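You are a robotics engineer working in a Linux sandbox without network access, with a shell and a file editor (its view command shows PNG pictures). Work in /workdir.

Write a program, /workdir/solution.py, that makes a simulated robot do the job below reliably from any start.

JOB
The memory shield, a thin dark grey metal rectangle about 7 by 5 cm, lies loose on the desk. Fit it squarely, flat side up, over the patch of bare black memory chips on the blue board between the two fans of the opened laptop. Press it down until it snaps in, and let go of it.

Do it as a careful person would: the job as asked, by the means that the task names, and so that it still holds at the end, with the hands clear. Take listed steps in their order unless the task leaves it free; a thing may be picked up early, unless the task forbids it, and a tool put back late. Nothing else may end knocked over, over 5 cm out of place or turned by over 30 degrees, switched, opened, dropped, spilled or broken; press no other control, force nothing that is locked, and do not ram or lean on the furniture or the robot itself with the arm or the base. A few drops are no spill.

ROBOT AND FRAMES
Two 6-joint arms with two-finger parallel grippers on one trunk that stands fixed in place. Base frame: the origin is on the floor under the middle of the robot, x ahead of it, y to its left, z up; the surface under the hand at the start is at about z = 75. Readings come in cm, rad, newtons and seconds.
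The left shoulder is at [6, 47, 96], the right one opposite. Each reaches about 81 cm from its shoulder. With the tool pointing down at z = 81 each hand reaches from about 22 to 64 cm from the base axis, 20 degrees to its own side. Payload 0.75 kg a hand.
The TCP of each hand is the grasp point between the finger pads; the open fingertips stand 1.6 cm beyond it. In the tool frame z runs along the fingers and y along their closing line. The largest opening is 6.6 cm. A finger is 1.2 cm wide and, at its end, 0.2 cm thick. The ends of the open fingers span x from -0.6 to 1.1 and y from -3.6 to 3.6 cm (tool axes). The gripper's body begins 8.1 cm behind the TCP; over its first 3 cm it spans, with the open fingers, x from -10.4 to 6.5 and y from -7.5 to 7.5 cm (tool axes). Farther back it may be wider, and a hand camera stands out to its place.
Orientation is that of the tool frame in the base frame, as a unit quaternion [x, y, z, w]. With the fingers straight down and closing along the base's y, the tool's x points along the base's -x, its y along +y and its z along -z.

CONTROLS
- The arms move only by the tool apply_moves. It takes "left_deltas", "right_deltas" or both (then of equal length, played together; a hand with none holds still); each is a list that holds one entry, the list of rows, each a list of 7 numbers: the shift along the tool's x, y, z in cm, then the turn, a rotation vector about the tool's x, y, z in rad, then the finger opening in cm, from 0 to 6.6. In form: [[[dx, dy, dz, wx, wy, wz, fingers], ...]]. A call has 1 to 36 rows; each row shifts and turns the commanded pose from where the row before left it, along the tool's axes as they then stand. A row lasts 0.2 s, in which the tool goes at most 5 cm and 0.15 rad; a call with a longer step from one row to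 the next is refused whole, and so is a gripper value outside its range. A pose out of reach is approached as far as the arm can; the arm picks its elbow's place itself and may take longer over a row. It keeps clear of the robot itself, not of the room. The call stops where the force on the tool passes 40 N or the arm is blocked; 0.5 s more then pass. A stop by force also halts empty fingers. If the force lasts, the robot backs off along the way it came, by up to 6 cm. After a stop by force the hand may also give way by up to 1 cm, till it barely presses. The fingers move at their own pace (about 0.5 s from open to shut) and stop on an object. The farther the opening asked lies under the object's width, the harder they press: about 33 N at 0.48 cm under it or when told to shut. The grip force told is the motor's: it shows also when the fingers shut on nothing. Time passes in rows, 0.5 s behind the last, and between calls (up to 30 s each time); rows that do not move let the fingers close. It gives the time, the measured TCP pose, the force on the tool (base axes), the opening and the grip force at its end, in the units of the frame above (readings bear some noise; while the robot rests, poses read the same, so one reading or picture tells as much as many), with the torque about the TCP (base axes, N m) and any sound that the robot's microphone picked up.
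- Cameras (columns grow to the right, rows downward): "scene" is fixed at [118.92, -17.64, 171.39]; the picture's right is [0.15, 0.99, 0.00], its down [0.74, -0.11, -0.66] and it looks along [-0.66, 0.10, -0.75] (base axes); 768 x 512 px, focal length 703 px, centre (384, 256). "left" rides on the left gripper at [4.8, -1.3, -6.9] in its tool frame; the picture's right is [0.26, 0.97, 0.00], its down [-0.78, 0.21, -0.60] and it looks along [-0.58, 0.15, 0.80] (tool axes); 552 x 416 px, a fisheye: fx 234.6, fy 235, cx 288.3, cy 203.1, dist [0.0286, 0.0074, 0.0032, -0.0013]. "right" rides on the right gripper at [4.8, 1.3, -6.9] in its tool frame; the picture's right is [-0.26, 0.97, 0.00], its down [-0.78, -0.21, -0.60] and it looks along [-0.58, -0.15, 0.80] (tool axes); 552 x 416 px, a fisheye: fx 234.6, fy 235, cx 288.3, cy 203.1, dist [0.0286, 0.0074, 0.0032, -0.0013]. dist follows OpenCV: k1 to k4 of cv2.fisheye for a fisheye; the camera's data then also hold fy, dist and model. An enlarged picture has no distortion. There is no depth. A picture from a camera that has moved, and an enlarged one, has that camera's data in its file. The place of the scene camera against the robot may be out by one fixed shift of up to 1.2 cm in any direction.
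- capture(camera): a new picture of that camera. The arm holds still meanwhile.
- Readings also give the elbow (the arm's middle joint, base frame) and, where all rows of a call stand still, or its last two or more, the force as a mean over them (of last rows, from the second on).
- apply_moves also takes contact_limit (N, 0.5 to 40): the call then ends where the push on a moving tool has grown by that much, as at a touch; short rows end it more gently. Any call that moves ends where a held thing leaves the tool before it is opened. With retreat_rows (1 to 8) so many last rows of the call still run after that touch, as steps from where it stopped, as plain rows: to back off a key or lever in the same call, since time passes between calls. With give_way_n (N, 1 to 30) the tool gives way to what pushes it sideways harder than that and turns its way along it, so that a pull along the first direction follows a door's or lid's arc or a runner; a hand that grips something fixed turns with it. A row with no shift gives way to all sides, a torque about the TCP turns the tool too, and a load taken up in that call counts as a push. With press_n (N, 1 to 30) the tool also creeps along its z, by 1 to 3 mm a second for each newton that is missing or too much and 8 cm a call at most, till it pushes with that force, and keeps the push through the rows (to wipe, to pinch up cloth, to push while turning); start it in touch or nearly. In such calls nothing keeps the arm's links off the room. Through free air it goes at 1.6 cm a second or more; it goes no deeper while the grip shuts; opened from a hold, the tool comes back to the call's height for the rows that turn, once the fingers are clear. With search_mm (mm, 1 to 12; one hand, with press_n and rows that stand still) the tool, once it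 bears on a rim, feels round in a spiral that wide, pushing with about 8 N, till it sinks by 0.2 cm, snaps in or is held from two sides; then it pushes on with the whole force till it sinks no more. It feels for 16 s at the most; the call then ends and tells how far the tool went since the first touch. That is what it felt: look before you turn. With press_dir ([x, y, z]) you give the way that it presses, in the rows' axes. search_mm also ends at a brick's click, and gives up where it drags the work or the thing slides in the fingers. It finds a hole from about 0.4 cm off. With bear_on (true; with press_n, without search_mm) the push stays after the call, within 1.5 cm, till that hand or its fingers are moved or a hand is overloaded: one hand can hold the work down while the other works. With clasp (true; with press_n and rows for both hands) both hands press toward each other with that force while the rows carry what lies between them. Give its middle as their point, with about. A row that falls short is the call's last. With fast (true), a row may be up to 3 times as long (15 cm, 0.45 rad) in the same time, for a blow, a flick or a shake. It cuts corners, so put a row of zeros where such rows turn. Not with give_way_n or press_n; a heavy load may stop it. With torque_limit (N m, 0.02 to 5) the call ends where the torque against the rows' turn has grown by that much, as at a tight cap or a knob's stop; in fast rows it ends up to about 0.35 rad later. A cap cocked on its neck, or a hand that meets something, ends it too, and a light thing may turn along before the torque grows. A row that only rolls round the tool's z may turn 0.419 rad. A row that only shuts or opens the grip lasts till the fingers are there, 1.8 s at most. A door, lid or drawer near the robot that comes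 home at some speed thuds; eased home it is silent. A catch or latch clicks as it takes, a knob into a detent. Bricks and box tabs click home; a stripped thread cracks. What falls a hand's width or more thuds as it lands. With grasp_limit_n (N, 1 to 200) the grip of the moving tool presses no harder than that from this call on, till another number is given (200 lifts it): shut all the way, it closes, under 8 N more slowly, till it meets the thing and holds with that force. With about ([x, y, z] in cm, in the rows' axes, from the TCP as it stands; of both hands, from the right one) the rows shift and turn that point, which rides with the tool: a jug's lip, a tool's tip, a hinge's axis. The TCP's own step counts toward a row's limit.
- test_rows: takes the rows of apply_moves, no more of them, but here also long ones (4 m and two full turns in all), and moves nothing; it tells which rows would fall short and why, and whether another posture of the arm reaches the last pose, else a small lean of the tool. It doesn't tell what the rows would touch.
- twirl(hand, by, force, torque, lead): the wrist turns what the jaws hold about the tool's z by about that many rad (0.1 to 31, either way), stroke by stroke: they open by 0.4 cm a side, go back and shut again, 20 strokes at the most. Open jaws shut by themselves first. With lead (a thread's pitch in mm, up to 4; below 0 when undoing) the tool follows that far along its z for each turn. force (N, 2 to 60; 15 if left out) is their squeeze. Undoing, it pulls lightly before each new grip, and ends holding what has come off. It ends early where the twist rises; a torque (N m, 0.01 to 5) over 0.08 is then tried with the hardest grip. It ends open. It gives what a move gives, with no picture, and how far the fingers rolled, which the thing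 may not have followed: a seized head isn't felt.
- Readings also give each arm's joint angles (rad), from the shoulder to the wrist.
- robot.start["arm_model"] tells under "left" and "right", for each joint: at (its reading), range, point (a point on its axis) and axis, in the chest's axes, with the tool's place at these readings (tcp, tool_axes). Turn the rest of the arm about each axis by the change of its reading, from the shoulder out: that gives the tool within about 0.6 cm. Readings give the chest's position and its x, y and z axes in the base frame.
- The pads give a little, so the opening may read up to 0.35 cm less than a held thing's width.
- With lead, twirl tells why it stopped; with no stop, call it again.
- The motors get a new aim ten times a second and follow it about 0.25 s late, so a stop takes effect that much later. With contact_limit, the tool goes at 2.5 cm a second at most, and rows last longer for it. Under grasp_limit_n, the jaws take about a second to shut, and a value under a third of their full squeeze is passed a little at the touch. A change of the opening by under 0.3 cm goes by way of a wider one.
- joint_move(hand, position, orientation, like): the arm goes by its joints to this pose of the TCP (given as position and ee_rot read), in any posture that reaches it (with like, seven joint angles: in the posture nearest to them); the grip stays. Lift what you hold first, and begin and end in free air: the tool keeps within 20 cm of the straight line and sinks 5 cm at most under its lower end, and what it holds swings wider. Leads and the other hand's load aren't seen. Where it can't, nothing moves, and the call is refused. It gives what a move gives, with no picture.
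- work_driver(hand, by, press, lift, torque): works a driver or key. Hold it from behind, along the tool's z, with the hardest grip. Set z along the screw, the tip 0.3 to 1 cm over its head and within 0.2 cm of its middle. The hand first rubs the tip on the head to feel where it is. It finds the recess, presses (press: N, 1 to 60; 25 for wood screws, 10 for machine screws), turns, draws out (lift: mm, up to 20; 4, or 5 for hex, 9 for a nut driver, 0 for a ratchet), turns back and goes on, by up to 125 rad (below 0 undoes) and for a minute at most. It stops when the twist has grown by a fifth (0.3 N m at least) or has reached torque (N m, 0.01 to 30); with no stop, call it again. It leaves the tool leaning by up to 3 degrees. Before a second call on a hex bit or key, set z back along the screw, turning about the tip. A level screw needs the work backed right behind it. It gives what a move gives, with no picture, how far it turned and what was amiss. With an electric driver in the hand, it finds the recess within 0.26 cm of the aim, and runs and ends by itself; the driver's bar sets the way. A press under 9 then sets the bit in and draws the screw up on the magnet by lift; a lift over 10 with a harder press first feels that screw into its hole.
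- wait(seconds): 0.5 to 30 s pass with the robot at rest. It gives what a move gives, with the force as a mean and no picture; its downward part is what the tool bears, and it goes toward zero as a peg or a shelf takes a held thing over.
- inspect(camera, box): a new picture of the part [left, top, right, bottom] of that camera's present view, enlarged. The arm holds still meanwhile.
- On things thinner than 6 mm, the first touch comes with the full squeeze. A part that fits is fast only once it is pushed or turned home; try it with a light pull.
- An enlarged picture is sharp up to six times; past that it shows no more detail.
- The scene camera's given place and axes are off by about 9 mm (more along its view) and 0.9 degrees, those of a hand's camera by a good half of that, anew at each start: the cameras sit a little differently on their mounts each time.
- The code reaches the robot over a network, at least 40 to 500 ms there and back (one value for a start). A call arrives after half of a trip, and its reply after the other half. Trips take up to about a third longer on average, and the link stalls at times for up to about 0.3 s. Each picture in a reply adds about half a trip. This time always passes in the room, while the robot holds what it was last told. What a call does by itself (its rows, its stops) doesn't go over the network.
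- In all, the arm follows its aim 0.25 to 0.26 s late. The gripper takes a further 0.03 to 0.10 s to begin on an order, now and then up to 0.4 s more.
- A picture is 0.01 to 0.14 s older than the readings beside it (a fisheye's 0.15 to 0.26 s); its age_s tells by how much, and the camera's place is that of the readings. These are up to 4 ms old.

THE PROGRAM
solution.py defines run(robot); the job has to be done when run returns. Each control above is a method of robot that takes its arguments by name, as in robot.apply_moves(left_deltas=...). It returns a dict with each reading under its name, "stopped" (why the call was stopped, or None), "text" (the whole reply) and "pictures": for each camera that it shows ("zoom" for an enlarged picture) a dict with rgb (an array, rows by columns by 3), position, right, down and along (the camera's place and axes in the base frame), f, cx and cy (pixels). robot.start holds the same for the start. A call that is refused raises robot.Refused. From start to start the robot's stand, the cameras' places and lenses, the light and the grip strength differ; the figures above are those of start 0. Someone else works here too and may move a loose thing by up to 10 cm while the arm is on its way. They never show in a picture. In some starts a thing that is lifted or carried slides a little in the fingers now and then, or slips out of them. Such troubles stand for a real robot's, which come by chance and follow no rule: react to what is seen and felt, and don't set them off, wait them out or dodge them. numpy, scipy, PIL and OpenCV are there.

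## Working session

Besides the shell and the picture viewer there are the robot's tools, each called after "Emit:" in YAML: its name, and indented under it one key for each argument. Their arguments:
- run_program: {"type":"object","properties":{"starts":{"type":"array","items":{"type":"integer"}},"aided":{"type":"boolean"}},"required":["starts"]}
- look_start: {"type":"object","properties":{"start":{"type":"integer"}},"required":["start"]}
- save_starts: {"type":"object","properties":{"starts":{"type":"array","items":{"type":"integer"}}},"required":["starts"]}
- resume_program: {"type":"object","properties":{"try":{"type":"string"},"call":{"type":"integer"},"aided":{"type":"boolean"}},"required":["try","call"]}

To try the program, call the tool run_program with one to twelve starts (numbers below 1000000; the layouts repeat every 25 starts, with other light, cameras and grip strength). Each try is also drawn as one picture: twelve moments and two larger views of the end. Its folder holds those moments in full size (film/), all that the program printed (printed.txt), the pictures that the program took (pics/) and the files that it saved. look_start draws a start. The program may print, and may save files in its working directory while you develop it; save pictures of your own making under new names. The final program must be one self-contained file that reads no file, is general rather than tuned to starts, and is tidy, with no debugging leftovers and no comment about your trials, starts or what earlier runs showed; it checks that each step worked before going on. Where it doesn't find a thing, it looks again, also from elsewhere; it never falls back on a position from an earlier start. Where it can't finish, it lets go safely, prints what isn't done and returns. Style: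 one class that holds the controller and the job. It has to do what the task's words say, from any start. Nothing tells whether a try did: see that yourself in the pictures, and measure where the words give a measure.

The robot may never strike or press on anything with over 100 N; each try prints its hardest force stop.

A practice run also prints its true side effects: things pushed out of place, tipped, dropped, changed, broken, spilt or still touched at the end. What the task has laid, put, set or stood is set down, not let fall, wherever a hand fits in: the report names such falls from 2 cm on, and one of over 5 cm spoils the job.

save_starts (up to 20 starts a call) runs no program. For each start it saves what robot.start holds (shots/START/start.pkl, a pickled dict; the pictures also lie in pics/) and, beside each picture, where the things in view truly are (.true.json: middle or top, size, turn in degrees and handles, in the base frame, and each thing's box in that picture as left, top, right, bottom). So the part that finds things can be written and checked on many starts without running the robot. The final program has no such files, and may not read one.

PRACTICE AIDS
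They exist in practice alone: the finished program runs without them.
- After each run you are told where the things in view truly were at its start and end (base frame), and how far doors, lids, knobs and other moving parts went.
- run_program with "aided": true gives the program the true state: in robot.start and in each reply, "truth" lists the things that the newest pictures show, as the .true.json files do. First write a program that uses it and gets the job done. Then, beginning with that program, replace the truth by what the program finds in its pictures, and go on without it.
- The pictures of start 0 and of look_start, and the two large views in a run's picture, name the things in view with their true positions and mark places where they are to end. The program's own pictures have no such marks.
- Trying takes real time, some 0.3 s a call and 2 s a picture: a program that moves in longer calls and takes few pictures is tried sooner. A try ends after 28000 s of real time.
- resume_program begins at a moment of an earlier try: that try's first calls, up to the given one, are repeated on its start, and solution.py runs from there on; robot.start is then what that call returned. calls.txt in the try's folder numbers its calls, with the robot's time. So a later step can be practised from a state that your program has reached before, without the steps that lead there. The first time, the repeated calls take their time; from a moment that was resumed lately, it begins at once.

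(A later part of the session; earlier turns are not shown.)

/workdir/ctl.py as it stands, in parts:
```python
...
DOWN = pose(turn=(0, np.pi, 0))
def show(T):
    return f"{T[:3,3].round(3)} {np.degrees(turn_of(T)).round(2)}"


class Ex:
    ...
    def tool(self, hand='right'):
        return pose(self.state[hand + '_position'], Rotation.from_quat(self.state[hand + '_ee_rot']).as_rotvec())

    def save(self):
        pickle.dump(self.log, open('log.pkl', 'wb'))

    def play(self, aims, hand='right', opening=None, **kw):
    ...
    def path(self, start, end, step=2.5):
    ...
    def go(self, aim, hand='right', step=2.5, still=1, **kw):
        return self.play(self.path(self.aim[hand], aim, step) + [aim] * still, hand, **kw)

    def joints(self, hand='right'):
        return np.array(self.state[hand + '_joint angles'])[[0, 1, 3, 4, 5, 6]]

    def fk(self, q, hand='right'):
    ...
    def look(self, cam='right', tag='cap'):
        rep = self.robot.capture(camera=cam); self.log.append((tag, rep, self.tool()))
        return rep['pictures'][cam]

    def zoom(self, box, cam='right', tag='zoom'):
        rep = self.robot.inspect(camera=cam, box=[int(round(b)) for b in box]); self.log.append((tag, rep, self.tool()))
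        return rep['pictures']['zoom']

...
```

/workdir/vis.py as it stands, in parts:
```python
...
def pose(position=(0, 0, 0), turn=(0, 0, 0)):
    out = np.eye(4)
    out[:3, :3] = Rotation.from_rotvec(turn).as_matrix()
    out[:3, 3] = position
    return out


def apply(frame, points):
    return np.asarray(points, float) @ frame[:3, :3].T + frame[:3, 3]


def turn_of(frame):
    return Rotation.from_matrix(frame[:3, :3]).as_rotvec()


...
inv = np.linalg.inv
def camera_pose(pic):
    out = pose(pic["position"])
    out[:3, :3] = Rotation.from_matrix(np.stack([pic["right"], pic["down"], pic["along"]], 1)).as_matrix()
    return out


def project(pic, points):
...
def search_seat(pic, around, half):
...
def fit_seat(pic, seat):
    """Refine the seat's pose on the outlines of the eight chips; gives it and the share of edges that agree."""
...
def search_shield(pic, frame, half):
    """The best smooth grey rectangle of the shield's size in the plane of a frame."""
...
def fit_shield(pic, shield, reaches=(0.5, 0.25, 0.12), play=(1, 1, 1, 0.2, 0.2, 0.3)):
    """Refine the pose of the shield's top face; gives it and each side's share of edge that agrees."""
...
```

View /workdir/v/ramp.png

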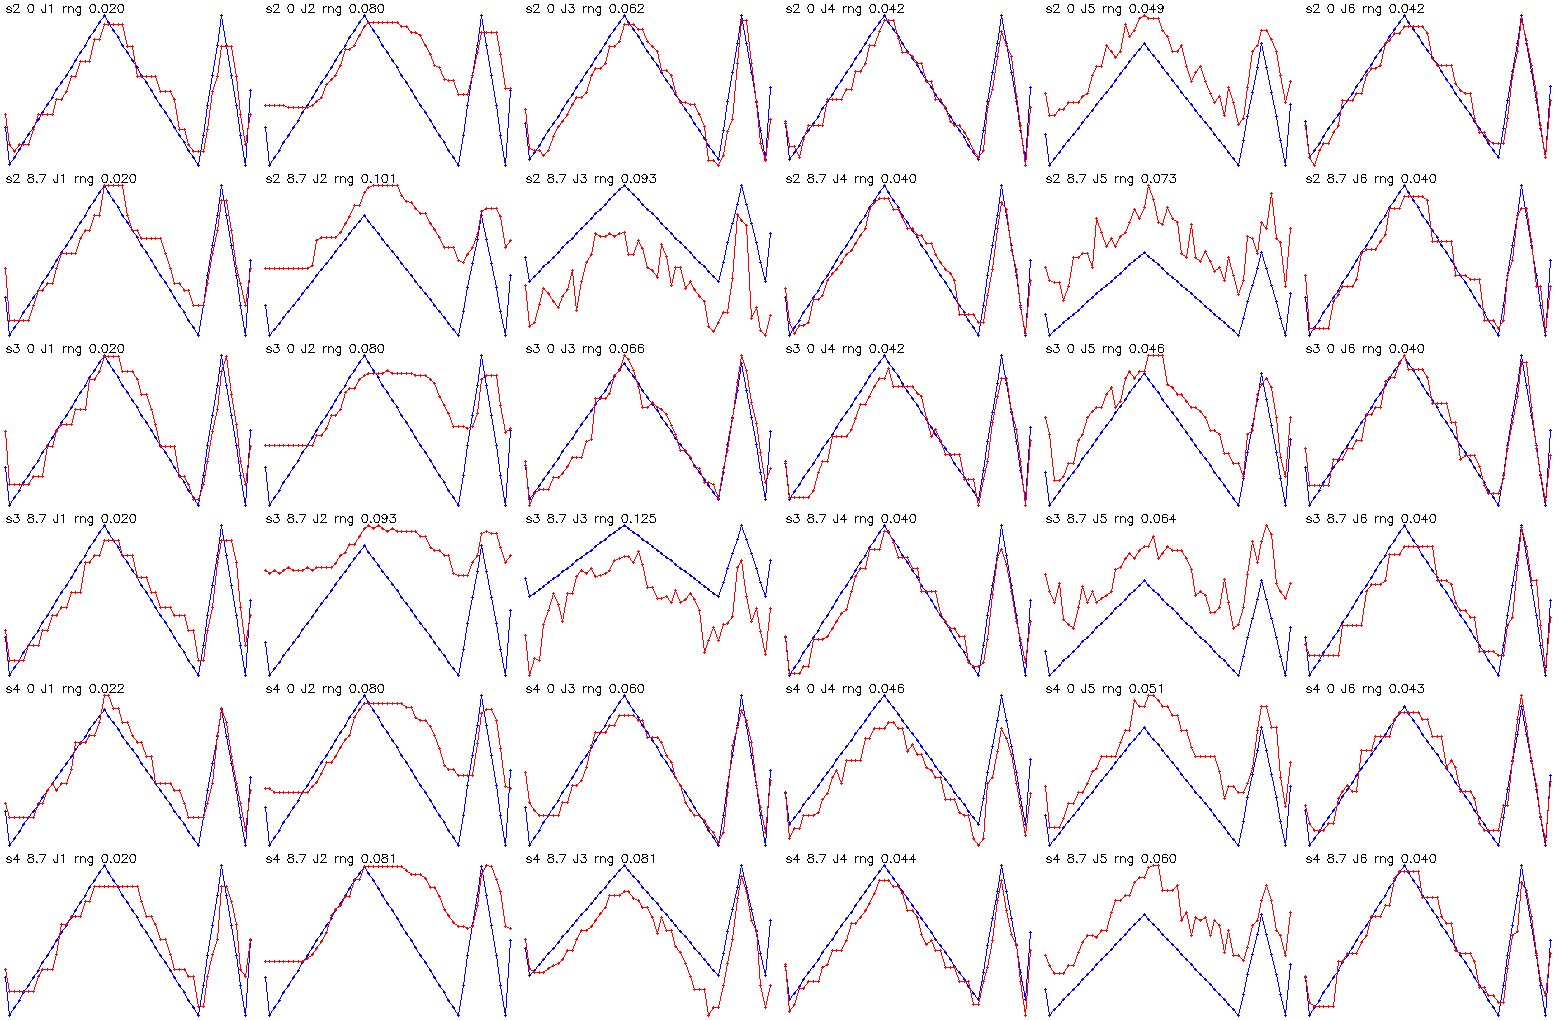

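```bash
cd /workdir && python3 - <<'E'
import pickle,json,numpy as np
for s in range(0,40):
    st=pickle.load(open(f'shots/{s}/start.pkl','rb'))
    import glob
    f=glob.glob(f'shots/{s}/pics/*scene.true.json')[0]
    t=json.load(open(f))
    tt=t if isinstance(t,list) else t.get('things',t)
    o=[(x['name'][:6],x.get('centre',x.get('top')),x.get('turn_deg',x.get('turn'))) for x in tt if 'shield' in x['name'] or 'aptop' in x['name']]
    print(s,o,st['chest position'],st['right_position'])
print(tt[0]); print({k:v for k,v in st['pictures']['right'].items() if k!='rgb'}); print(st['arm_model']['right']); print(st.keys())
E
```

```text
0 [('opened', [56.9, -7.0, 76.1], None), ('memory', [40.0, -7.0, 75.2], None), ('right ', [50.0, 5.7, 76.4], None), ('left l', [50.1, -15.8, 76.4], None), ('opened', [57.0, -7.0, 75.2], None), ('laptop', [44.7, -44.4, 75.3], None)] [-0.01, 0.0, 96.01] [31.73, -15.64, 102.63]
1 [('opened', [46.9, -2.0, 76.1], None), ('right ', [40.0, 10.7, 76.4], None), ('memory', [30.0, -2.0, 75.2], None), ('left l', [40.1, -10.8, 76.4], None), ('opened', [47.0, -2.0, 75.2], None), ('laptop', [34.7, -39.4, 75.3], None)] [0.01, -0.02, 96.01] [31.51, -16.12, 104.06]
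2 [('opened', [51.9, -2.0, 76.1], None), ('left l', [45.1, -10.8, 76.4], None), ('right ', [45.0, 10.7, 76.4], None), ('memory', [35.0, -2.0, 75.2], None), ('laptop', [39.7, -39.4, 75.3], None), ('opened', [52.0, -2.0, 75.2], None)] [-0.01, 0.0, 96.0] [36.82, -19.84, 101.23]
3 [('opened', [56.9, -7.0, 76.1], None), ('left l', [50.1, -15.8, 76.4], None), ('memory', [40.0, -7.0, 75.2], None), ('right ', [50.0, 5.7, 76.4], None), ('laptop', [44.7, -44.4, 75.3], None), ('opened', [57.0, -7.0, 75.2], None)] [-0.01, 0.0, 95.99] [35.7, -21.81, 103.4]
4 [('opened', [46.9, -2.0, 76.1], None), ('left l', [40.1, -10.8, 76.4], None), ('right ', [40.0, 10.7, 76.4], None), ('laptop', [34.7, -39.4, 75.3], None), ('memory', [30.0, -2.0, 75.2], None), ('opened', [47.0, -2.0, 75.2], None)] [-0.02, -0.0, 96.02] [38.69, -23.4, 99.71]
5 [('opened', [51.9, -2.0, 76.1], None), ('right ', [45.0, 10.7, 76.4], None), ('memory', [35.0, -2.0, 75.2], None), ('left l', [45.1, -10.8, 76.4], None), ('laptop', [39.7, -39.4, 75.3], None), ('opened', [52.0, -2.0, 75.2], None)] [0.01, -0.0, 95.98] [40.6, -23.78, 102.89]
6 [('opened', [56.9, -7.0, 76.1], None), ('laptop', [44.7, -44.4, 75.3], None), ('left l', [50.1, -15.8, 76.4], None), ('right ', [50.0, 5.7, 76.4], None), ('memory', [40.0, -7.0, 75.2], None), ('opened', [57.0, -7.0, 75.2], None)] [-0.0, 0.01, 96.0] [45.82, -30.84, 95.52]
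7 [('opened', [46.9, -2.0, 76.1], None), ('left l', [40.1, -10.8, 76.4], None), ('opened', [47.0, -2.0, 75.2], None), ('memory', [30.0, -2.0, 75.2], None), ('right ', [40.0, 10.7, 76.4], None), ('laptop', [34.7, -39.4, 75.3], None)] [-0.02, -0.01, 95.99] [38.93, -15.21, 95.34]
8 [('opened', [51.9, -2.0, 76.1], None), ('right ', [45.0, 10.7, 76.4], None), ('left l', [45.1, -10.8, 76.4], None), ('memory', [35.0, -2.0, 75.2], None), ('opened', [52.0, -2.0, 75.2], None), ('laptop', [39.7, -39.4, 75.3], None)] [-0.0, 0.0, 96.0] [37.45, -18.6, 100.53]
9 [('opened', [56.9, -7.0, 76.1], None), ('right ', [50.0, 5.7, 76.4], None), ('left l', [50.1, -15.8, 76.4], None), ('laptop', [44.7, -44.4, 75.3], None), ('memory', [40.0, -7.0, 75.2], None), ('opened', [57.0, -7.0, 75.2], None)] [0.01, -0.01, 96.0] [45.6, -28.35, 97.6]
10 [('opened', [46.9, -2.0, 76.1], None), ('right ', [40.0, 10.7, 76.4], None), ('left l', [40.1, -10.8, 76.4], None), ('memory', [30.0, -2.0, 75.2], None), ('opened', [47.0, -2.0, 75.2], None), ('laptop', [34.7, -39.4, 75.3], None)] [-0.01, -0.0, 96.01] [37.28, -18.93, 102.06]
11 [('opened', [51.9, -2.0, 76.1], None), ('left l', [45.1, -10.8, 76.4], None), ('right ', [45.0, 10.7, 76.4], None), ('memory', [35.0, -2.0, 75.2], None), ('opened', [52.0, -2.0, 75.2], None), ('laptop', [39.7, -39.4, 75.3], None)] [-0.0, 0.0, 96.02] [32.7, -13.56, 102.03]
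12 [('opened', [51.9, -2.0, 76.1], None), ('left l', [45.1, -10.8, 76.4], None), ('memory', [35.0, -2.0, 75.2], None), ('right ', [45.0, 10.7, 76.4], None), ('laptop', [39.7, -39.4, 75.3], None), ('opened', [52.0, -2.0, 75.2], None)] [0.0, -0.01, 96.01] [37.35, -18.79, 99.61]
13 [('opened', [51.9, -2.0, 76.1], None), ('left l', [45.1, -10.8, 76.4], None), ('right ', [45.0, 10.7, 76.4], None), ('memory', [35.0, -2.0, 75.2], None), ('opened', [52.0, -2.0, 75.2], None), ('laptop', [39.7, -39.4, 75.3], None)] [-0.0, -0.02, 95.99] [41.4, -17.5, 94.19]
14 [('opened', [51.9, -2.0, 76.1], None), ('right ', [45.0, 10.7, 76.4], None), ('left l', [45.1, -10.8, 76.4], None), ('memory', [35.0, -2.0, 75.2], None), ('opened', [52.0, -2.0, 75.2], None), ('laptop', [39.7, -39.4, 75.3], None)] [-0.01, -0.01, 96.0] [39.0, -15.0, 95.58]
15 [('opened', [51.9, -2.0, 76.1], None), ('right ', [45.0, 10.7, 76.4], None), ('left l', [45.1, -10.8, 76.4], None), ('laptop', [39.7, -39.4, 75.3], None), ('memory', [35.0, -2.0, 75.2], None), ('opened', [52.0, -2.0, 75.2], None)] [-0.01, -0.02, 95.98] [45.42, -24.94, 96.7]
16 [('opened', [51.9, -2.0, 76.1], None), ('left l', [45.1, -10.8, 76.4], None), ('memory', [35.0, -2.0, 75.2], None), ('right ', [45.0, 10.7, 76.4], None), ('opened', [52.0, -2.0, 75.2], None), ('laptop', [39.7, -39.4, 75.3], None)] [0.02, 0.0, 96.01] [38.7, -15.86, 97.01]
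17 [('opened', [51.9, -2.0, 76.1], None), ('left l', [45.1, -10.8, 76.4], None), ('right ', [45.0, 10.7, 76.4], None), ('memory', [35.0, -2.0, 75.2], None), ('opened', [52.0, -2.0, 75.2], None), ('laptop', [39.7, -39.4, 75.3], None)] [0.01, -0.01, 96.01] [38.68, -15.83, 95.34]
18 [('opened', [51.9, -2.0, 76.1], None), ('right ', [45.0, 10.7, 76.4], None), ('left l', [45.1, -10.8, 76.4], None), ('memory', [35.0, -2.0, 75.2], None), ('opened', [52.0, -2.0, 75.2], None), ('laptop', [39.7, -39.4, 75.3], None)] [-0.01, 0.0, 95.99] [36.53, -20.39, 102.74]
19 [('opened', [51.9, -2.0, 76.1], None), ('left l', [45.1, -10.8, 76.4], None), ('memory', [35.0, -2.0, 75.2], None), ('right ', [45.0, 10.7, 76.4], None), ('opened', [52.0, -2.0, 75.2], None), ('laptop', [39.7, -39.4, 75.3], None)] [-0.02, -0.01, 96.02] [37.66, -18.01, 95.98]
20 [('opened', [51.9, -2.0, 76.1], None), ('right ', [45.0, 10.7, 76.4], None), ('memory', [35.0, -2.0, 75.2], None), ('left l', [45.1, -10.8, 76.4], None), ('opened', [52.0, -2.0, 75.2], None), ('laptop', [39.7, -39.4, 75.3], None)] [-0.01, -0.0, 96.0] [32.36, -14.28, 102.4]
21 [('opened', [51.9, -2.0, 76.1], None), ('right ', [45.0, 10.7, 76.4], None), ('memory', [35.0, -2.0, 75.2], None), ('left l', [45.1, -10.8, 76.4], None), ('opened', [52.0, -2.0, 75.2], None), ('laptop', [39.7, -39.4, 75.3], None)] [-0.0, -0.0, 96.0] [42.13, -23.09, 100.07]
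22 [('opened', [51.9, -2.0, 76.1], None), ('right ', [45.0, 10.7, 76.4], None), ('left l', [45.1, -10.8, 76.4], None), ('memory', [35.0, -2.0, 75.2], None), ('opened', [52.0, -2.0, 75.2], None), ('laptop', [39.7, -39.4, 75.3], None)] [0.01, 0.0, 96.0] [36.35, -20.74, 100.44]
23 [('opened', [51.9, -2.0, 76.1], None), ('right ', [45.0, 10.7, 76.4], None), ('left l', [45.1, -10.8, 76.4], None), ('memory', [35.0, -2.0, 75.2], None), ('laptop', [39.7, -39.4, 75.3], None), ('opened', [52.0, -2.0, 75.2], None)] [-0.0, -0.02, 96.0] [36.83, -19.81, 97.56]
24 [('opened', [51.9, -2.0, 76.1], None), ('right ', [45.0, 10.7, 76.4], None), ('left l', [45.1, -10.8, 76.4], None), ('memory', [35.0, -2.0, 75.2], None), ('opened', [52.0, -2.0, 75.2], None), ('laptop', [39.7, -39.4, 75.3], None)] [-0.0, 0.0, 96.0] [37.87, -17.64, 97.91]
25 [('opened', [56.9, -7.0, 76.1], None), ('left l', [50.1, -15.8, 76.4], None), ('right ', [50.0, 5.7, 76.4], None), ('memory', [40.0, -7.0, 75.2], None), ('laptop', [44.7, -44.4, 75.3], None), ('opened', [57.0, -7.0, 75.2], None), ('old la', [50.5, -66.5, 77.7], None), ('old la', [50.5, -65.5, 76.1], None)] [0.0, -0.02, 96.01] [41.39, -27.91, 96.96]
26 [('opened', [46.9, -2.0, 76.1], None), ('left l', [40.1, -10.8, 76.4], None), ('right ', [40.0, 10.7, 76.4], None), ('memory', [30.0, -2.0, 75.2], None), ('opened', [47.0, -2.0, 75.2], None), ('laptop', [34.7, -39.4, 75.3], None)] [0.01, -0.0, 96.0] [37.38, -18.7, 97.15]
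27 [('opened', [51.9, -2.0, 76.1], None), ('left l', [45.1, -10.8, 76.4], None), ('memory', [35.0, -2.0, 75.2], None), ('right ', [45.0, 10.7, 76.4], None), ('opened', [52.0, -2.0, 75.2], None), ('laptop', [39.7, -39.4, 75.3], None)] [0.01, -0.02, 96.0] [38.43, -16.35, 96.69]
28 [('opened', [56.9, -7.0, 76.1], None), ('right ', [50.0, 5.7, 76.4], None), ('memory', [40.0, -7.0, 75.2], None), ('left l', [50.1, -15.8, 76.4], None), ('opened', [57.0, -7.0, 75.2], None), ('laptop', [44.7, -44.4, 75.3], None)] [0.02, 0.01, 96.0] [36.16, -21.04, 103.53]
29 [('opened', [46.9, -2.0, 76.1], None), ('right ', [40.0, 10.7, 76.4], None), ('left l', [40.1, -10.8, 76.4], None), ('opened', [47.0, -2.0, 75.2], None), ('memory', [30.0, -2.0, 75.2], None), ('laptop', [34.7, -39.4, 75.3], None)] [-0.02, 0.02, 96.01] [38.49, -16.31, 95.99]
30 [('opened', [51.9, -2.0, 76.1], None), ('right ', [45.0, 10.7, 76.4], None), ('left l', [45.1, -10.8, 76.4], None), ('memory', [35.0, -2.0, 75.2], None), ('opened', [52.0, -2.0, 75.2], None), ('laptop', [39.7, -39.4, 75.3], None)] [0.02, -0.01, 95.99] [32.77, -13.37, 103.56]
31 [('opened', [56.9, -7.0, 76.1], None), ('left l', [50.1, -15.8, 76.4], None), ('laptop', [44.7, -44.4, 75.3], None), ('memory', [40.0, -7.0, 75.2], None), ('right ', [50.0, 5.7, 76.4], None), ('opened', [57.0, -7.0, 75.2], None), ('old la', [50.5, -66.5, 77.7], None), ('old la', [50.5, -65.5, 76.1], None)] [-0.0, 0.0, 96.01] [39.64, -28.61, 96.71]
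32 [('opened', [46.9, -2.0, 76.1], None), ('left l', [40.1, -10.8, 76.4], None), ('right ', [40.0, 10.7, 76.4], None), ('memory', [30.0, -2.0, 75.2], None), ('opened', [47.0, -2.0, 75.2], None), ('laptop', [34.7, -39.4, 75.3], None)] [0.02, -0.0, 96.0] [32.59, -13.79, 100.98]
33 [('opened', [51.9, -2.0, 76.1], None), ('left l', [45.1, -10.8, 76.4], None), ('memory', [35.0, -2.0, 75.2], None), ('right ', [45.0, 10.7, 76.4], None), ('opened', [52.0, -2.0, 75.2], None), ('laptop', [39.7, -39.4, 75.3], None)] [0.01, -0.0, 96.0] [38.89, -15.33, 95.06]
34 [('opened', [56.9, -7.0, 76.1], None), ('right ', [50.0, 5.7, 76.4], None), ('left l', [50.1, -15.8, 76.4], None), ('memory', [40.0, -7.0, 75.2], None), ('laptop', [44.7, -44.4, 75.3], None), ('opened', [57.0, -7.0, 75.2], None)] [-0.01, -0.0, 96.0] [35.33, -22.42, 103.4]
35 [('opened', [46.9, -2.0, 76.1], None), ('right ', [40.0, 10.7, 76.4], None), ('memory', [30.0, -2.0, 75.2], None), ('left l', [40.1, -10.8, 76.4], None), ('opened', [47.0, -2.0, 75.2], None), ('laptop', [34.7, -39.4, 75.3], None)] [0.02, -0.01, 95.99] [38.96, -22.41, 101.62]
36 [('opened', [51.9, -2.0, 76.1], None), ('right ', [45.0, 10.7, 76.4], None), ('memory', [35.0, -2.0, 75.2], None), ('opened', [52.0, -2.0, 75.2], None), ('left l', [45.1, -10.8, 76.4], None), ('laptop', [39.7, -39.4, 75.3], None)] [0.01, -0.01, 96.01] [36.24, -20.82, 104.18]
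37 [('opened', [51.9, -2.0, 76.1], None), ('left l', [45.1, -10.8, 76.4], None), ('laptop', [39.7, -39.4, 75.3], None), ('memory', [35.0, -2.0, 75.2], None), ('right ', [45.0, 10.7, 76.4], None), ('opened', [52.0, -2.0, 75.2], None), ('old la', [45.5, -60.5, 76.1], None), ('old la', [45.5, -61.5, 77.7], None)] [0.01, -0.03, 96.01] [36.18, -20.92, 94.83]
38 [('opened', [51.9, -2.0, 76.1], None), ('left l', [45.1, -10.8, 76.4], None), ('memory', [35.0, -2.0, 75.2], None), ('opened', [52.0, -2.0, 75.2], None), ('right ', [45.0, 10.7, 76.4], None), ('laptop', [39.7, -39.4, 75.3], None)] [0.0, -0.01, 96.01] [38.04, -17.33, 96.1]
39 [('opened', [51.9, -2.0, 76.1], None), ('right ', [45.0, 10.7, 76.4], None), ('left l', [45.1, -10.8, 76.4], None), ('laptop', [39.7, -39.4, 75.3], None), ('memory', [35.0, -2.0, 75.2], None), ('opened', [52.0, -2.0, 75.2], None)] [-0.0, 0.0, 95.99] [40.14, -24.61, 101.4]
{'name': 'opened laptop', 'centre': [51.9, -2.0, 76.1], 'size': [32.5, 22.6, 1.0], 'yaw': 90.0, 'tilt': 0, 'foot_top_z': [75.6, 76.6], 'box': [203, 317, 547, 512]}
{'position': array([ 35.43, -23.2 , 108.36]), 'right': array([ 0.2531,  0.9674, -0.0092]), 'down': array([ 0.7804, -0.1985,  0.5929]), 'along': array([ 0.5717, -0.1572, -0.8053]), 'f': 234.6, 'cx': 288.3, 'cy': 203.1, 'fy': 235.0, 'dist': array([ 0.0286,  0.0074,  0.0032, -0.0013]), 'model': 'fisheye', 'age_s': 0.183}
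{'at': [0.58154, 0.17872, 0.0, 1.49487, -0.0014, 1.47882, 0.57893], 'range': [[-3.05433, 3.05433], [-1.81514, 1.22173], [0.0, 0.0], [0.03491, 3.10669], [-3.05433, 3.05433], [-1.8326, 2.19911], [-3.05433, 3.05433]], 'point': [[6.0, -47.0, -4.8], [6.0, -47.0, 0.0], [6.0, -47.0, 0.0], [15.35, -40.85, 28.46], [31.98, -29.92, 26.41], [40.29, -24.46, 25.38], [40.2, -24.53, 14.91]], 'axis': [[0.0, 0.0, 1.0], [-0.5494, 0.8356, 0.0], [0.0, 0.0, 0.0], [-0.5494, 0.8356, 0.0], [0.8312, 0.5465, -0.1026], [-0.5495, 0.8355, -0.0014], [-0.0083, -0.0071, -0.9999]], 'slides': [False, False, False, False, False, False, False], 'tcp': [40.13, -24.6, 5.41], 'tool_axes': [[-1.0, -0.002, 0.0075], [-0.0021, 1.0, -0.0071], [-0.0075, -0.0071, -0.9999]]}
dict_keys(['stopped', 'text', 'time_s', 'left_position', 'left_ee_rot', 'left_force', 'left_torque', 'left_grip_width', 'left_finger_force', 'left_joint angles', 'left_elbow', 'right_position', 'right_ee_rot', 'right_force', 'right_torque', 'right_grip_width', 'right_finger_force', 'right_joint angles', 'right_elbow', 'chest position', 'chest axes', 'pictures', 'arm_model'])
```

```bash
cd /workdir && cat > ctl2.py <<'E'

from scipy.optimize import lsq_linear
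TIP = pose((0.45, 0, 1.6))
UPRIGHT = pose(turn=(0, 0, -np.pi / 2)) @ DOWN
HAND = TIP @ inv(UPRIGHT)     # tips frame with the shield's axes


def rect(size, z=0):
    return np.array([[i * size[0] / 2, j * size[1] / 2, z] for i in (-1, 1) for j in (-1, 1)])


class Ex2(Ex):
    def __init__(self, robot, model, lens):
        super().__init__(robot)
        self.model = model; self.lens = lens[0]; self.mount = lens[1]

    def tips(self):
        return self.tool() @ HAND

    def cam(self):
        c = self.tool() @ self.mount
        return dict(self.lens, position=c[:3, 3], right=c[:3, 0], down=c[:3, 1], along=c[:3, 2])

    def view(self, frame, size, tag='zoom'):
        px = project(self.cam(), apply(frame, rect(size)))
        half = min(np.ptp(px, axis=0).max() / 2, 200)
        mid = np.clip((px.min(0) + px.max(0)) / 2, half, np.array([552, 416]) - half)
        return self.zoom([*(mid - half), *(mid + half)], 'right', tag)

    def error(self, goal, now=None):
        now = self.tips() if now is None else now
        level = Rotation.from_rotvec(np.cross(goal[:3, 2], (0, 0, 1))).as_matrix()
        return np.r_[level @ (goal[:3, 3] - now[:3, 3]), turn_of(goal @ inv(now))]

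    def moved(self, twist):
        at = self.aim['right'] @ HAND
        new = pose(turn=twist[3:]) @ at; new[:3, 3] = at[:3, 3] + twist[:3]
        return new @ inv(HAND)

    def jac(self):
        T, J = self.fk(self.joints())
        J[:3] += np.cross(J[3:].T, apply(T, TIP[:3, 3]) - T[:3, 3]).T
        return J

    def hop(self, aim, step=2.5):
        J = self.jac(); axis = J[3:, 1]; sh = np.array([6, -47, 96.])
        up = pose(sh, -0.06 * axis) @ pose(-sh)
        a = self.aim['right']
        return self.play(self.path(a, up @ a, 4) + self.path(up @ a, up @ aim, step) + self.path(up @ aim, aim, 1.0) + [aim])

    def trim(self, twist, **kw):
        J = self.jac(); W = np.array([1, 1, 0.3, 4, 4, 5])
        A = np.r_[J * W[:, None], np.diag([1, 1, 5, 1, 1, 0.3])]
        dq = lsq_linear(A, np.r_[twist * W, np.zeros(6)], bounds=([-1, 0, -1, -1, -1, -1], 1)).x
        print('   dq', dq.round(4), 'gives', (J @ dq).round(3))
        return self.go(self.moved(J @ dq), step=0.5, **kw)


def fresh(robot):
    p = robot.start['pictures']['right']
    e = Ex2(robot, robot.start['arm_model'], ({k: v for k, v in p.items() if k != 'rgb'}, None))
    e.mount = inv(e.tool()) @ camera_pose(p)
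    return e
E
cat > r1.py <<'E'

def run(robot):
    e = fresh(robot)
    e.aim['right'][:3, :3] = DOWN[:3, :3]
    sh = np.array([t for t in robot.start['truth'] if t['name'] == 'memory shield'][0]['centre'])
    T = e.aim['left'].copy(); T[:3, 3] = [30, 28, 102]; e.go(T, 'left')
    seat = pose((sh[0] + 8.68, sh[1] + 1.02, 76.13))
    e.go(pose((0, 0, 9)) @ pose((sh[0] + 4, sh[1], 76)) @ inv(HAND))
    e.hop(seat @ pose((0, 0, 4.5)) @ inv(HAND))
    pic = e.view(seat, (10, 12))
    sc, s2 = search_seat(pic, seat[:3, 3], 7)
    if s2[0, 0] < 0: s2 = s2 @ pose(turn=(0, 0, np.pi))
    seat = s2
    for h in (3, 1.6, 1.4, None):
        pic = e.view(seat, (5, 8)); seat, ag = fit_seat(pic, seat)
        print('seat', show(seat), round(ag, 2), 'tips in seat', show(inv(seat) @ e.tips()))
        if h is None: break
        err = e.error(seat @ pose((0, 0, h)))
        e.hop(e.moved(err)) if h == 3 else e.trim(err)
    ref = e.view(seat, (11, 13), 'ref'); e.look(tag='refcap')
    refseat = seat
    e.go(pose((0, 0, 4)) @ e.aim['right'])
    top = seat @ pose((-8.68, -1.02, -0.72))
    e.hop(e.moved(e.error(top @ pose((0, 0, 3.5)))))
    pic = e.view(top, (10, 12)); sc, top = search_shield(pic, top, 7); print(sc)
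    if top[0, 0] < 0: top = top @ pose(turn=(0, 0, np.pi))
    for h in (2, 0.7, 0, None):
        pic = e.view(top, (5.5, 8.5)); top, ag = fit_shield(pic, top)
        print('shield', show(top), ag.round(2), 'tips in shield', show(inv(top) @ e.tips()))
        if h is None: break
        err = e.error(top @ pose((0, 0, h)))
        e.hop(e.moved(err)) if h == 2 else e.trim(err)
    for k in range(5):
        e.trim(np.array([0, 0, -0.3, 0, 0, 0]))
        pic = e.view(top, (5.5, 8.5)); top, ag = fit_shield(pic, top)
        print('shield', show(top), ag.round(2), 'tips in shield', show(inv(top) @ e.tips()))
    e.play([e.aim['right']] * 4, opening=3.3)
    pic = e.view(top, (7, 10), 'grip'); top, ag = fit_shield(pic, top)
    print('gripped', ag.round(2), 'shield in tips', show(inv(e.tips()) @ top)); held = inv(e.tips()) @ top
    e.go(pose((0, 0, 7)) @ e.aim['right'])
    pic = e.view(e.tips() @ held, (7, 10), 'lift'); top, ag = fit_shield(pic, e.tips() @ held)
    print('lifted', ag.round(2), 'shield in tips', show(inv(e.tips()) @ top)); held = inv(e.tips()) @ top
    e.hop(e.moved(e.error(refseat @ pose((0, 0, 2.5)), top)))
    pic = e.view(refseat, (11, 13), 'over'); top, ag = fit_shield(pic, e.tips() @ held)
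    print('over', ag.round(2), 'shield in tips', show(inv(e.tips()) @ top))
    e.log.append(('state', dict(aim=e.aim, ref=ref, refseat=refseat, held=held, model=e.model, lens=e.lens, mount=e.mount), None))
    e.save()
E
cat vis.py ctl.py ctl2.py r1.py > solution.py
```

```text
(no output)
```

Emit:
run_program:
  starts: [2]
  aided: true

```text
start 2: the program ran to its end; ended at 40 s after 39 calls; force stops 1, the hardest at 40 N; side effects: memory shield is still touched; picture: runs/009_start2/film.png
truly, at the start (base frame, cm): opened laptop middle [51.9, -2.0, 76.1], turned 90.0 degrees; left laptop fan middle [45.1, -10.8, 76.4], turned to -0.0 degrees (shut 0.0, open 360.0); wireless card middle [49.1, -11.7, 76.2], turned 90.0 degrees; right laptop fan middle [45.0, 10.7, 76.4], turned to -0.0 degrees (shut 0.0, open 360.0); memory shield middle [35.0, -2.0, 75.2], turned -90.0 degrees; laptop battery middle [39.7, -39.4, 75.3], turned -166.0 degrees; opened laptop's lid middle [52.0, -2.0, 75.2], turned to -0.0 degrees (shut 0.0, open 130.0); drive's plug middle [44.7, -47.1, 75.4], turned -180.0 degrees; touchpad module middle [58.8, -0.1, 76.0], turned 90.0 degrees; drive lead middle [55.1, -47.2, 75.4]; adapter's barrel plug middle [50.3, -53.1, 78.5], turned 0.0 degrees; USB cable middle [58.7, -47.2, 76.8]; grey parts tray middle [69.4, -34.5, 75.9], turned -90.0 degrees
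truly, at the end (base frame, cm): opened laptop middle [51.9, -2.0, 76.1], turned 90.0 degrees; memory shield middle [43.9, -0.3, 80.9], turned -90.0 degrees; opened laptop's lid middle [52.0, -2.0, 75.2], turned to -0.0 degrees (shut 0.0, open 130.0); left laptop fan middle [45.1, -10.8, 76.4], turned to -0.0 degrees (shut 0.0, open 360.0); right laptop fan middle [45.0, 10.7, 76.4], turned to -0.0 degrees (shut 0.0, open 360.0); tiny screw middle [55.3, -4.4, 75.9], turned 90.0 degrees; wireless card middle [49.1, -11.7, 76.2], turned 90.0 degrees; tiny screw middle [55.3, 4.3, 75.9], turned 90.0 degrees; touchpad module middle [58.8, -0.1, 76.0], turned 90.0 degrees; tiny screw middle [62.4, -4.4, 75.9], turned 90.0 degrees; precision screwdriver middle [75.0, -6.5, 75.9], turned -90.0 degrees; laptop battery middle [39.7, -39.4, 75.3], turned -166.0 degrees; grey parts tray middle [69.4, -34.5, 75.9], turned -90.0 degrees
truly, parts that move: left laptop fan turns from 0 (shut) to 360 (open) degrees: -0 at the start, -0 to -0 on the way, -0 at the end; right laptop fan turns from 0 (shut) to 360 (open) degrees: -0 at the start, -0 to -0 on the way, -0 at the end; opened laptop's lid turns from 0 (shut) to 130 (open) degrees: -0 at the start, -0 to -0 on the way, -0 at the end
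eld [35.009 -2.04  75.658] [ 0.6   2.35 -4.18] [1. 1. 1. 1.] tips in shield [ 0.033 -0.023  0.   ] [ 0.21 -0.07  0.05]
   dq [ 0.     0.006 -0.     0.    -0.005 -0.   ] gives [-0.    -0.    -0.298 -0.     0.     0.   ]
  move right lag [ 0.25  0.41 -0.06] at [35.08, -2.51, 76.89] F [-11.5, -16.8, 4.5] w 6.59 0.0 
shield [35.018 -2.02  75.65 ] [ 0.65  2.25 -4.22] [1. 1. 1. 1.] tips in shield [ 0.048 -0.017 -0.352] [ 0.16  0.02 -0.07]
   dq [ 0.     0.006 -0.     0.    -0.005 -0.   ] gives [-0.    -0.    -0.298 -0.     0.     0.   ]
  move right lag [ 0.17  0.32 -0.33] at [35.16, -2.42, 76.86] F [-7.3, -10.2, 8.1] w 6.59 0.0 
shield [35.021 -2.036 75.648] [ 0.64  2.3  -4.2 ] [1. 1. 1. 1.] tips in shield [ 0.125  0.099 -0.376] [ 0.34 -0.19 -0.25]
   dq [ 0.     0.006 -0.     0.    -0.005 -0.   ] gives [-0.    -0.    -0.298 -0.     0.     0.   ]
  move right lag [ 0.16  0.31 -0.62] at [35.17, -2.41, 76.85] F [-6.4, -9.8, 11.1] w 6.58 0.1 
shield [35.018 -2.031 75.649] [ 0.66  2.33 -4.19] [1. 1. 1. 1.] tips in shield [ 0.134  0.106 -0.386] [ 0.4  -0.13 -0.09]
   dq [ 0.     0.006 -0.     0.    -0.005 -0.   ] gives [-0.    -0.    -0.298 -0.     0.     0.   ]
  move right lag [ 0.15  0.3  -0.92] at [35.18, -2.4, 76.85] F [-8.3, -12.4, 15.0] w 6.58 0.0 
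shield [35.029 -2.03  75.645] [ 0.63  2.35 -4.19] [1. 1. 1. 1.] tips in shield [ 0.133  0.115 -0.382] [ 0.43 -0.15 -0.1 ]
   dq [ 0.     0.006 -0.     0.    -0.005 -0.   ] gives [-0.    -0.    -0.298 -0.     0.     0.   ]
  move right lag [ 0.15  0.3  -1.2 ] at [35.18, -2.4, 76.84] F [-9.4, -14.4, 18.3] w 6.58 0.0 
shield [35.027 -2.018 75.646] [ 0.6   2.36 -4.19] [1. 1. 1. 1.] tips in shield [ 0.136  0.103 -0.393] [ 0.46 -0.15 -0.1 ]
  move right lag [0. 0. 0.] at [35.25, -2.37, 76.89] F [-3.5, -5.0, -0.1] w 5.8 0.0 ['stops so far: 1, the hardest at 40 N', 'stopped in row 1 (right hand): the force on the tool passed its limit at 40 N (the readings are from after the stop); the commanded pose is now the measured one']
gripped [1. 1. 1. 1.] shield in tips [-0.205 -0.08   0.343] [-0.59  0.2  -0.17]
  move right lag [0.41 0.5  1.67] at [34.84, -2.87, 82.22] F [-1.6, -2.2, -8.3] w 3.88 32.1 ['stops so far: 1, the hardest at 40 N']
lifted [1. 1. 1. 1.] shield in tips [ 0.086 -0.058  0.488] [-0.44  0.85  0.03]
  move right lag [ 0.24 -0.2  -0.49] at [43.82, -0.8, 82.44] F [-21.9, -25.3, -0.6] w 3.88 31.8 ['stops so far: 1, the hardest at 40 N']
over [1. 1. 1. 1.] shield in tips [ 0.097 -0.066  0.503] [-0.46  0.02  0.03]
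```

```bash
cd /workdir && cat runs/009_start2/printed.txt | cut -c1-200 | head -40; cat runs/009_start2/calls.txt | cut -c1-100 | tail -12; ls runs/009_start2/pics; python3 - <<'E'
import pickle,cv2,numpy as np
L=pickle.load(open('runs/009_start2/log.pkl','rb'))
ims=[list(r['pictures'].values())[0]['rgb'] for t,r,_ in L if t in('ref','grip','lift','over')]
cv2.imwrite('v/a.png',np.vstack([np.hstack(ims[:2]),np.hstack(ims[2:])])[...,::-1])
E
```

```text
  move left lag [0.   0.12 0.2 ] at [30.0, 27.88, 101.8] F [10.2, -9.7, 4.8] w 6.57 0.1 
  move right lag [0.08 0.3  0.04] at [38.92, -2.75, 86.56] F [-10.2, -13.8, 1.0] w 6.59 0.0 
  move right lag [ 0.04 -0.07 -0.32] at [43.64, -1.36, 82.55] F [6.1, 7.7, 5.2] w 6.59 0.1 
seat [43.398 -0.992 76.271] [ 0.76  2.47 -3.47] 0.98 tips in seat [0.032 0.153 4.684] [-0.77 -2.47  3.63]
  move right lag [ 0.16  0.05 -0.02] at [43.52, -1.65, 80.56] F [-16.7, -17.7, 1.7] w 6.59 0.0 
seat [43.504 -1.019 76.303] [ 0.68  2.45 -3.48] 0.98 tips in seat [-0.133 -0.144  2.659] [-0.36  0.13 -0.01]
   dq [-0.001  0.018 -0.     0.002 -0.023 -0.002] gives [ 0.141  0.135 -1.051  0.005 -0.002 -0.   ]
  move right lag [0.23 0.21 0.1 ] at [43.59, -1.69, 79.39] F [-22.5, -25.7, 2.4] w 6.59 0.1 
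seat [43.571 -1.001 76.298] [ 0.76  2.42 -3.52] 0.98 tips in seat [-0.084 -0.222  1.494] [-0.78  0.47  0.02]
   dq [ 0.001  0.001  0.001  0.002 -0.012  0.001] gives [ 0.1    0.218 -0.089  0.009 -0.006 -0.001]
  move right lag [0.06 0.11 0.25] at [43.85, -1.38, 79.14] F [10.5, 11.1, 1.8] w 6.59 0.0 
seat [43.535 -1.011 76.314] [ 0.77  2.56 -3.51] 0.96 tips in seat [0.218 0.136 1.243] [ 0.05 -0.29 -0.05]
  move right lag [0.52 0.65 2.75] at [43.39, -1.92, 80.64] F [-3.5, -3.3, -8.9] w 6.59 0.1 
  move right lag [-0.1   0.06 -0.51] at [35.59, -1.42, 83.95] F [2.9, 4.9, 4.7] w 6.59 0.1 
0.4757528603076935
shield [34.613 -1.949 75.711] [ 0.86  2.52 -3.95] [1. 1. 1. 1.] tips in shield [0.624 1.224 6.685] [ 2.45 -1.95  0.2 ]
  move right lag [ 0.19  0.21 -0.2 ] at [34.65, -2.69, 78.98] F [-10.6, -15.2, 3.2] w 6.59 0.1 
shield [34.916 -2.039 75.638] [ 0.5   2.46 -4.15] [1. 1. 1. 1.] tips in shield [-0.376 -0.193  1.734] [0.05 0.38 0.34]
   dq [-0.002  0.021 -0.004 -0.006 -0.028  0.005] gives [ 0.385  0.16  -1.029  0.005 -0.011 -0.006]
  move right lag [ 0.29  0.41 -0.12] at [34.92, -2.73, 77.87] F [-9.0, -13.6, 3.7] w 6.59 0.1 
shield [34.998 -2.026 75.646] [ 0.6   2.29 -4.17] [1. 1. 1. 1.] tips in shield [-0.126 -0.246  0.625] [-0.29  0.29  0.2 ]
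   dq [ 0.001  0.013 -0.002 -0.002 -0.021  0.005] gives [ 0.142  0.234 -0.619  0.007 -0.007 -0.004]
  move right lag [ 0.26  0.44 -0.13] at [35.07, -2.54, 77.25] F [-10.4, -14.8, 4.5] w 6.59 0.1 
shield [35.009 -2.04  75.658] [ 0.6   2.35 -4.18] [1. 1. 1. 1.] tips in shield [ 0.033 -0.023  0.   ] [ 0.21 -0.07  0.05]
   dq [ 0.     0.006 -0.     0.    -0.005 -0.   ] gives [-0.    -0.    -0.298 -0.     0.     0.   ]
  move right lag [ 0.25  0.41 -0.06] at [35.08, -2.51, 76.89] F [-11.5, -16.8, 4.5] w 6.59 0.0 
shield [35.018 -2.02  75.65 ] [ 0.65  2.25 -4.22] [1. 1. 1. 1.] tips in shield [ 0.048 -0.017 -0.352] [ 0.16  0.02 -0.07]
   dq [ 0.     0.006 -0.     0.    -0.005 -0.   ] gives [-0.    -0.    -0.298 -0.     0.     0.   ]
  move right lag [ 0.17  0.32 -0.33] at [35.16, -2.42, 76.86] F [-7.3, -10.2, 8.1] w 6.59 0.0 
shield [35.021 -2.036 75.648] [ 0.64  2.3  -4.2 ] [1. 1. 1. 1.] tips in shield [ 0.125  0.099 -0.376] [ 0.34 -0.19 -0.25]
   dq [ 0.     0.006 -0.     0.    -0.005 -0.   ] gives [-0.    -0.    -0.298 -0.     0.     0.   ]
  move right lag [ 0.16  0.31 -0.62] at [35.17, -2.41, 76.85] F [-6.4, -9.8, 11.1] w 6.58 0.1 
shield [35.018 -2.031 75.649] [ 0.66  2.33 -4.19] [1. 1. 1. 1.] tips in shield [ 0.134  0.106 -0.386] [ 0.4  -0.13 -0.09]
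   dq [ 0.     0.006 -0.     0.    -0.005 -0.   ] gives [-0.    -0.    -0.298 -0.     0.     0.   ]
  move right lag [ 0.15  0.3  -0.92] at [35.18, -2.4, 76.85] F [-8.3, -12.4, 15.0] w 6.58 0.0 
shield [35.029 -2.03  75.645] [ 0.63  2.35 -4.19] [1. 1. 1. 1.] tips in shield [ 0.133  0.115 -0.382] [ 0.43 -0.15 -0.1 ]
   dq [ 0.     0.006 -0.     0.    -0.005 -0.   ] gives [-0.    -0.    -0.298 -0.     0.     0.   ]
  move right lag [ 0.15  0.3  -1.2 ] at [35.18, -2.4, 76.84] F [-9.4, -14.4, 18.3] w 6.58 0.0 
shield [35.027 -2.018 75.646] [ 0.6   2.36 -4.19] [1. 1. 1. 1.] tips in shield [ 0.136  0.103 -0.393] [ 0.46 -0.15 -0.1 ]
  move right lag [0. 0. 0.] at [35.25, -2.37, 76.89] F [-3.5, -5.0, -0.1] w 5.8 0.0 ['stops so far: 1, the hardest at 40 N', 'stopped in row 1 (right hand): the force on the tool passed its limit at 4
28 30.1 s apply_moves
29 30.3 s inspect
30 31.6 s apply_moves
31 31.8 s inspect
32 33.1 s apply_moves
33 33.2 s inspect
34 34.4 s apply_moves
35 34.6 s inspect
36 36.3 s apply_moves
37 36.5 s inspect
38 39.4 s apply_moves
39 39.5 s inspect
000_left.json
000_left.png
000_right.json
000_right.png
000_scene.json
000_scene.png
005_zoom.json
005_zoom.png
006_zoom.json
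006_zoom.png
009_zoom.json
009_zoom.png
011_zoom.json
011_zoom.png
013_zoom.json
013_zoom.png
014_zoom.json
014_zoom.png
015_right.json
015_right.png
019_zoom.json
019_zoom.png
020_zoom.json
020_zoom.png
023_zoom.json
023_zoom.png
025_zoom.json
025_zoom.png
027_zoom.json
027_zoom.png
029_zoom.json
029_zoom.png
032_zoom.json
032_zoom.png
034_zoom.json
034_zoom.png
036_zoom.json
036_zoom.png
038_zoom.json
038_zoom.png
041_zoom.json
041_zoom.png
043_zoom.json
043_zoom.png
045_zoom.json
045_zoom.png
```

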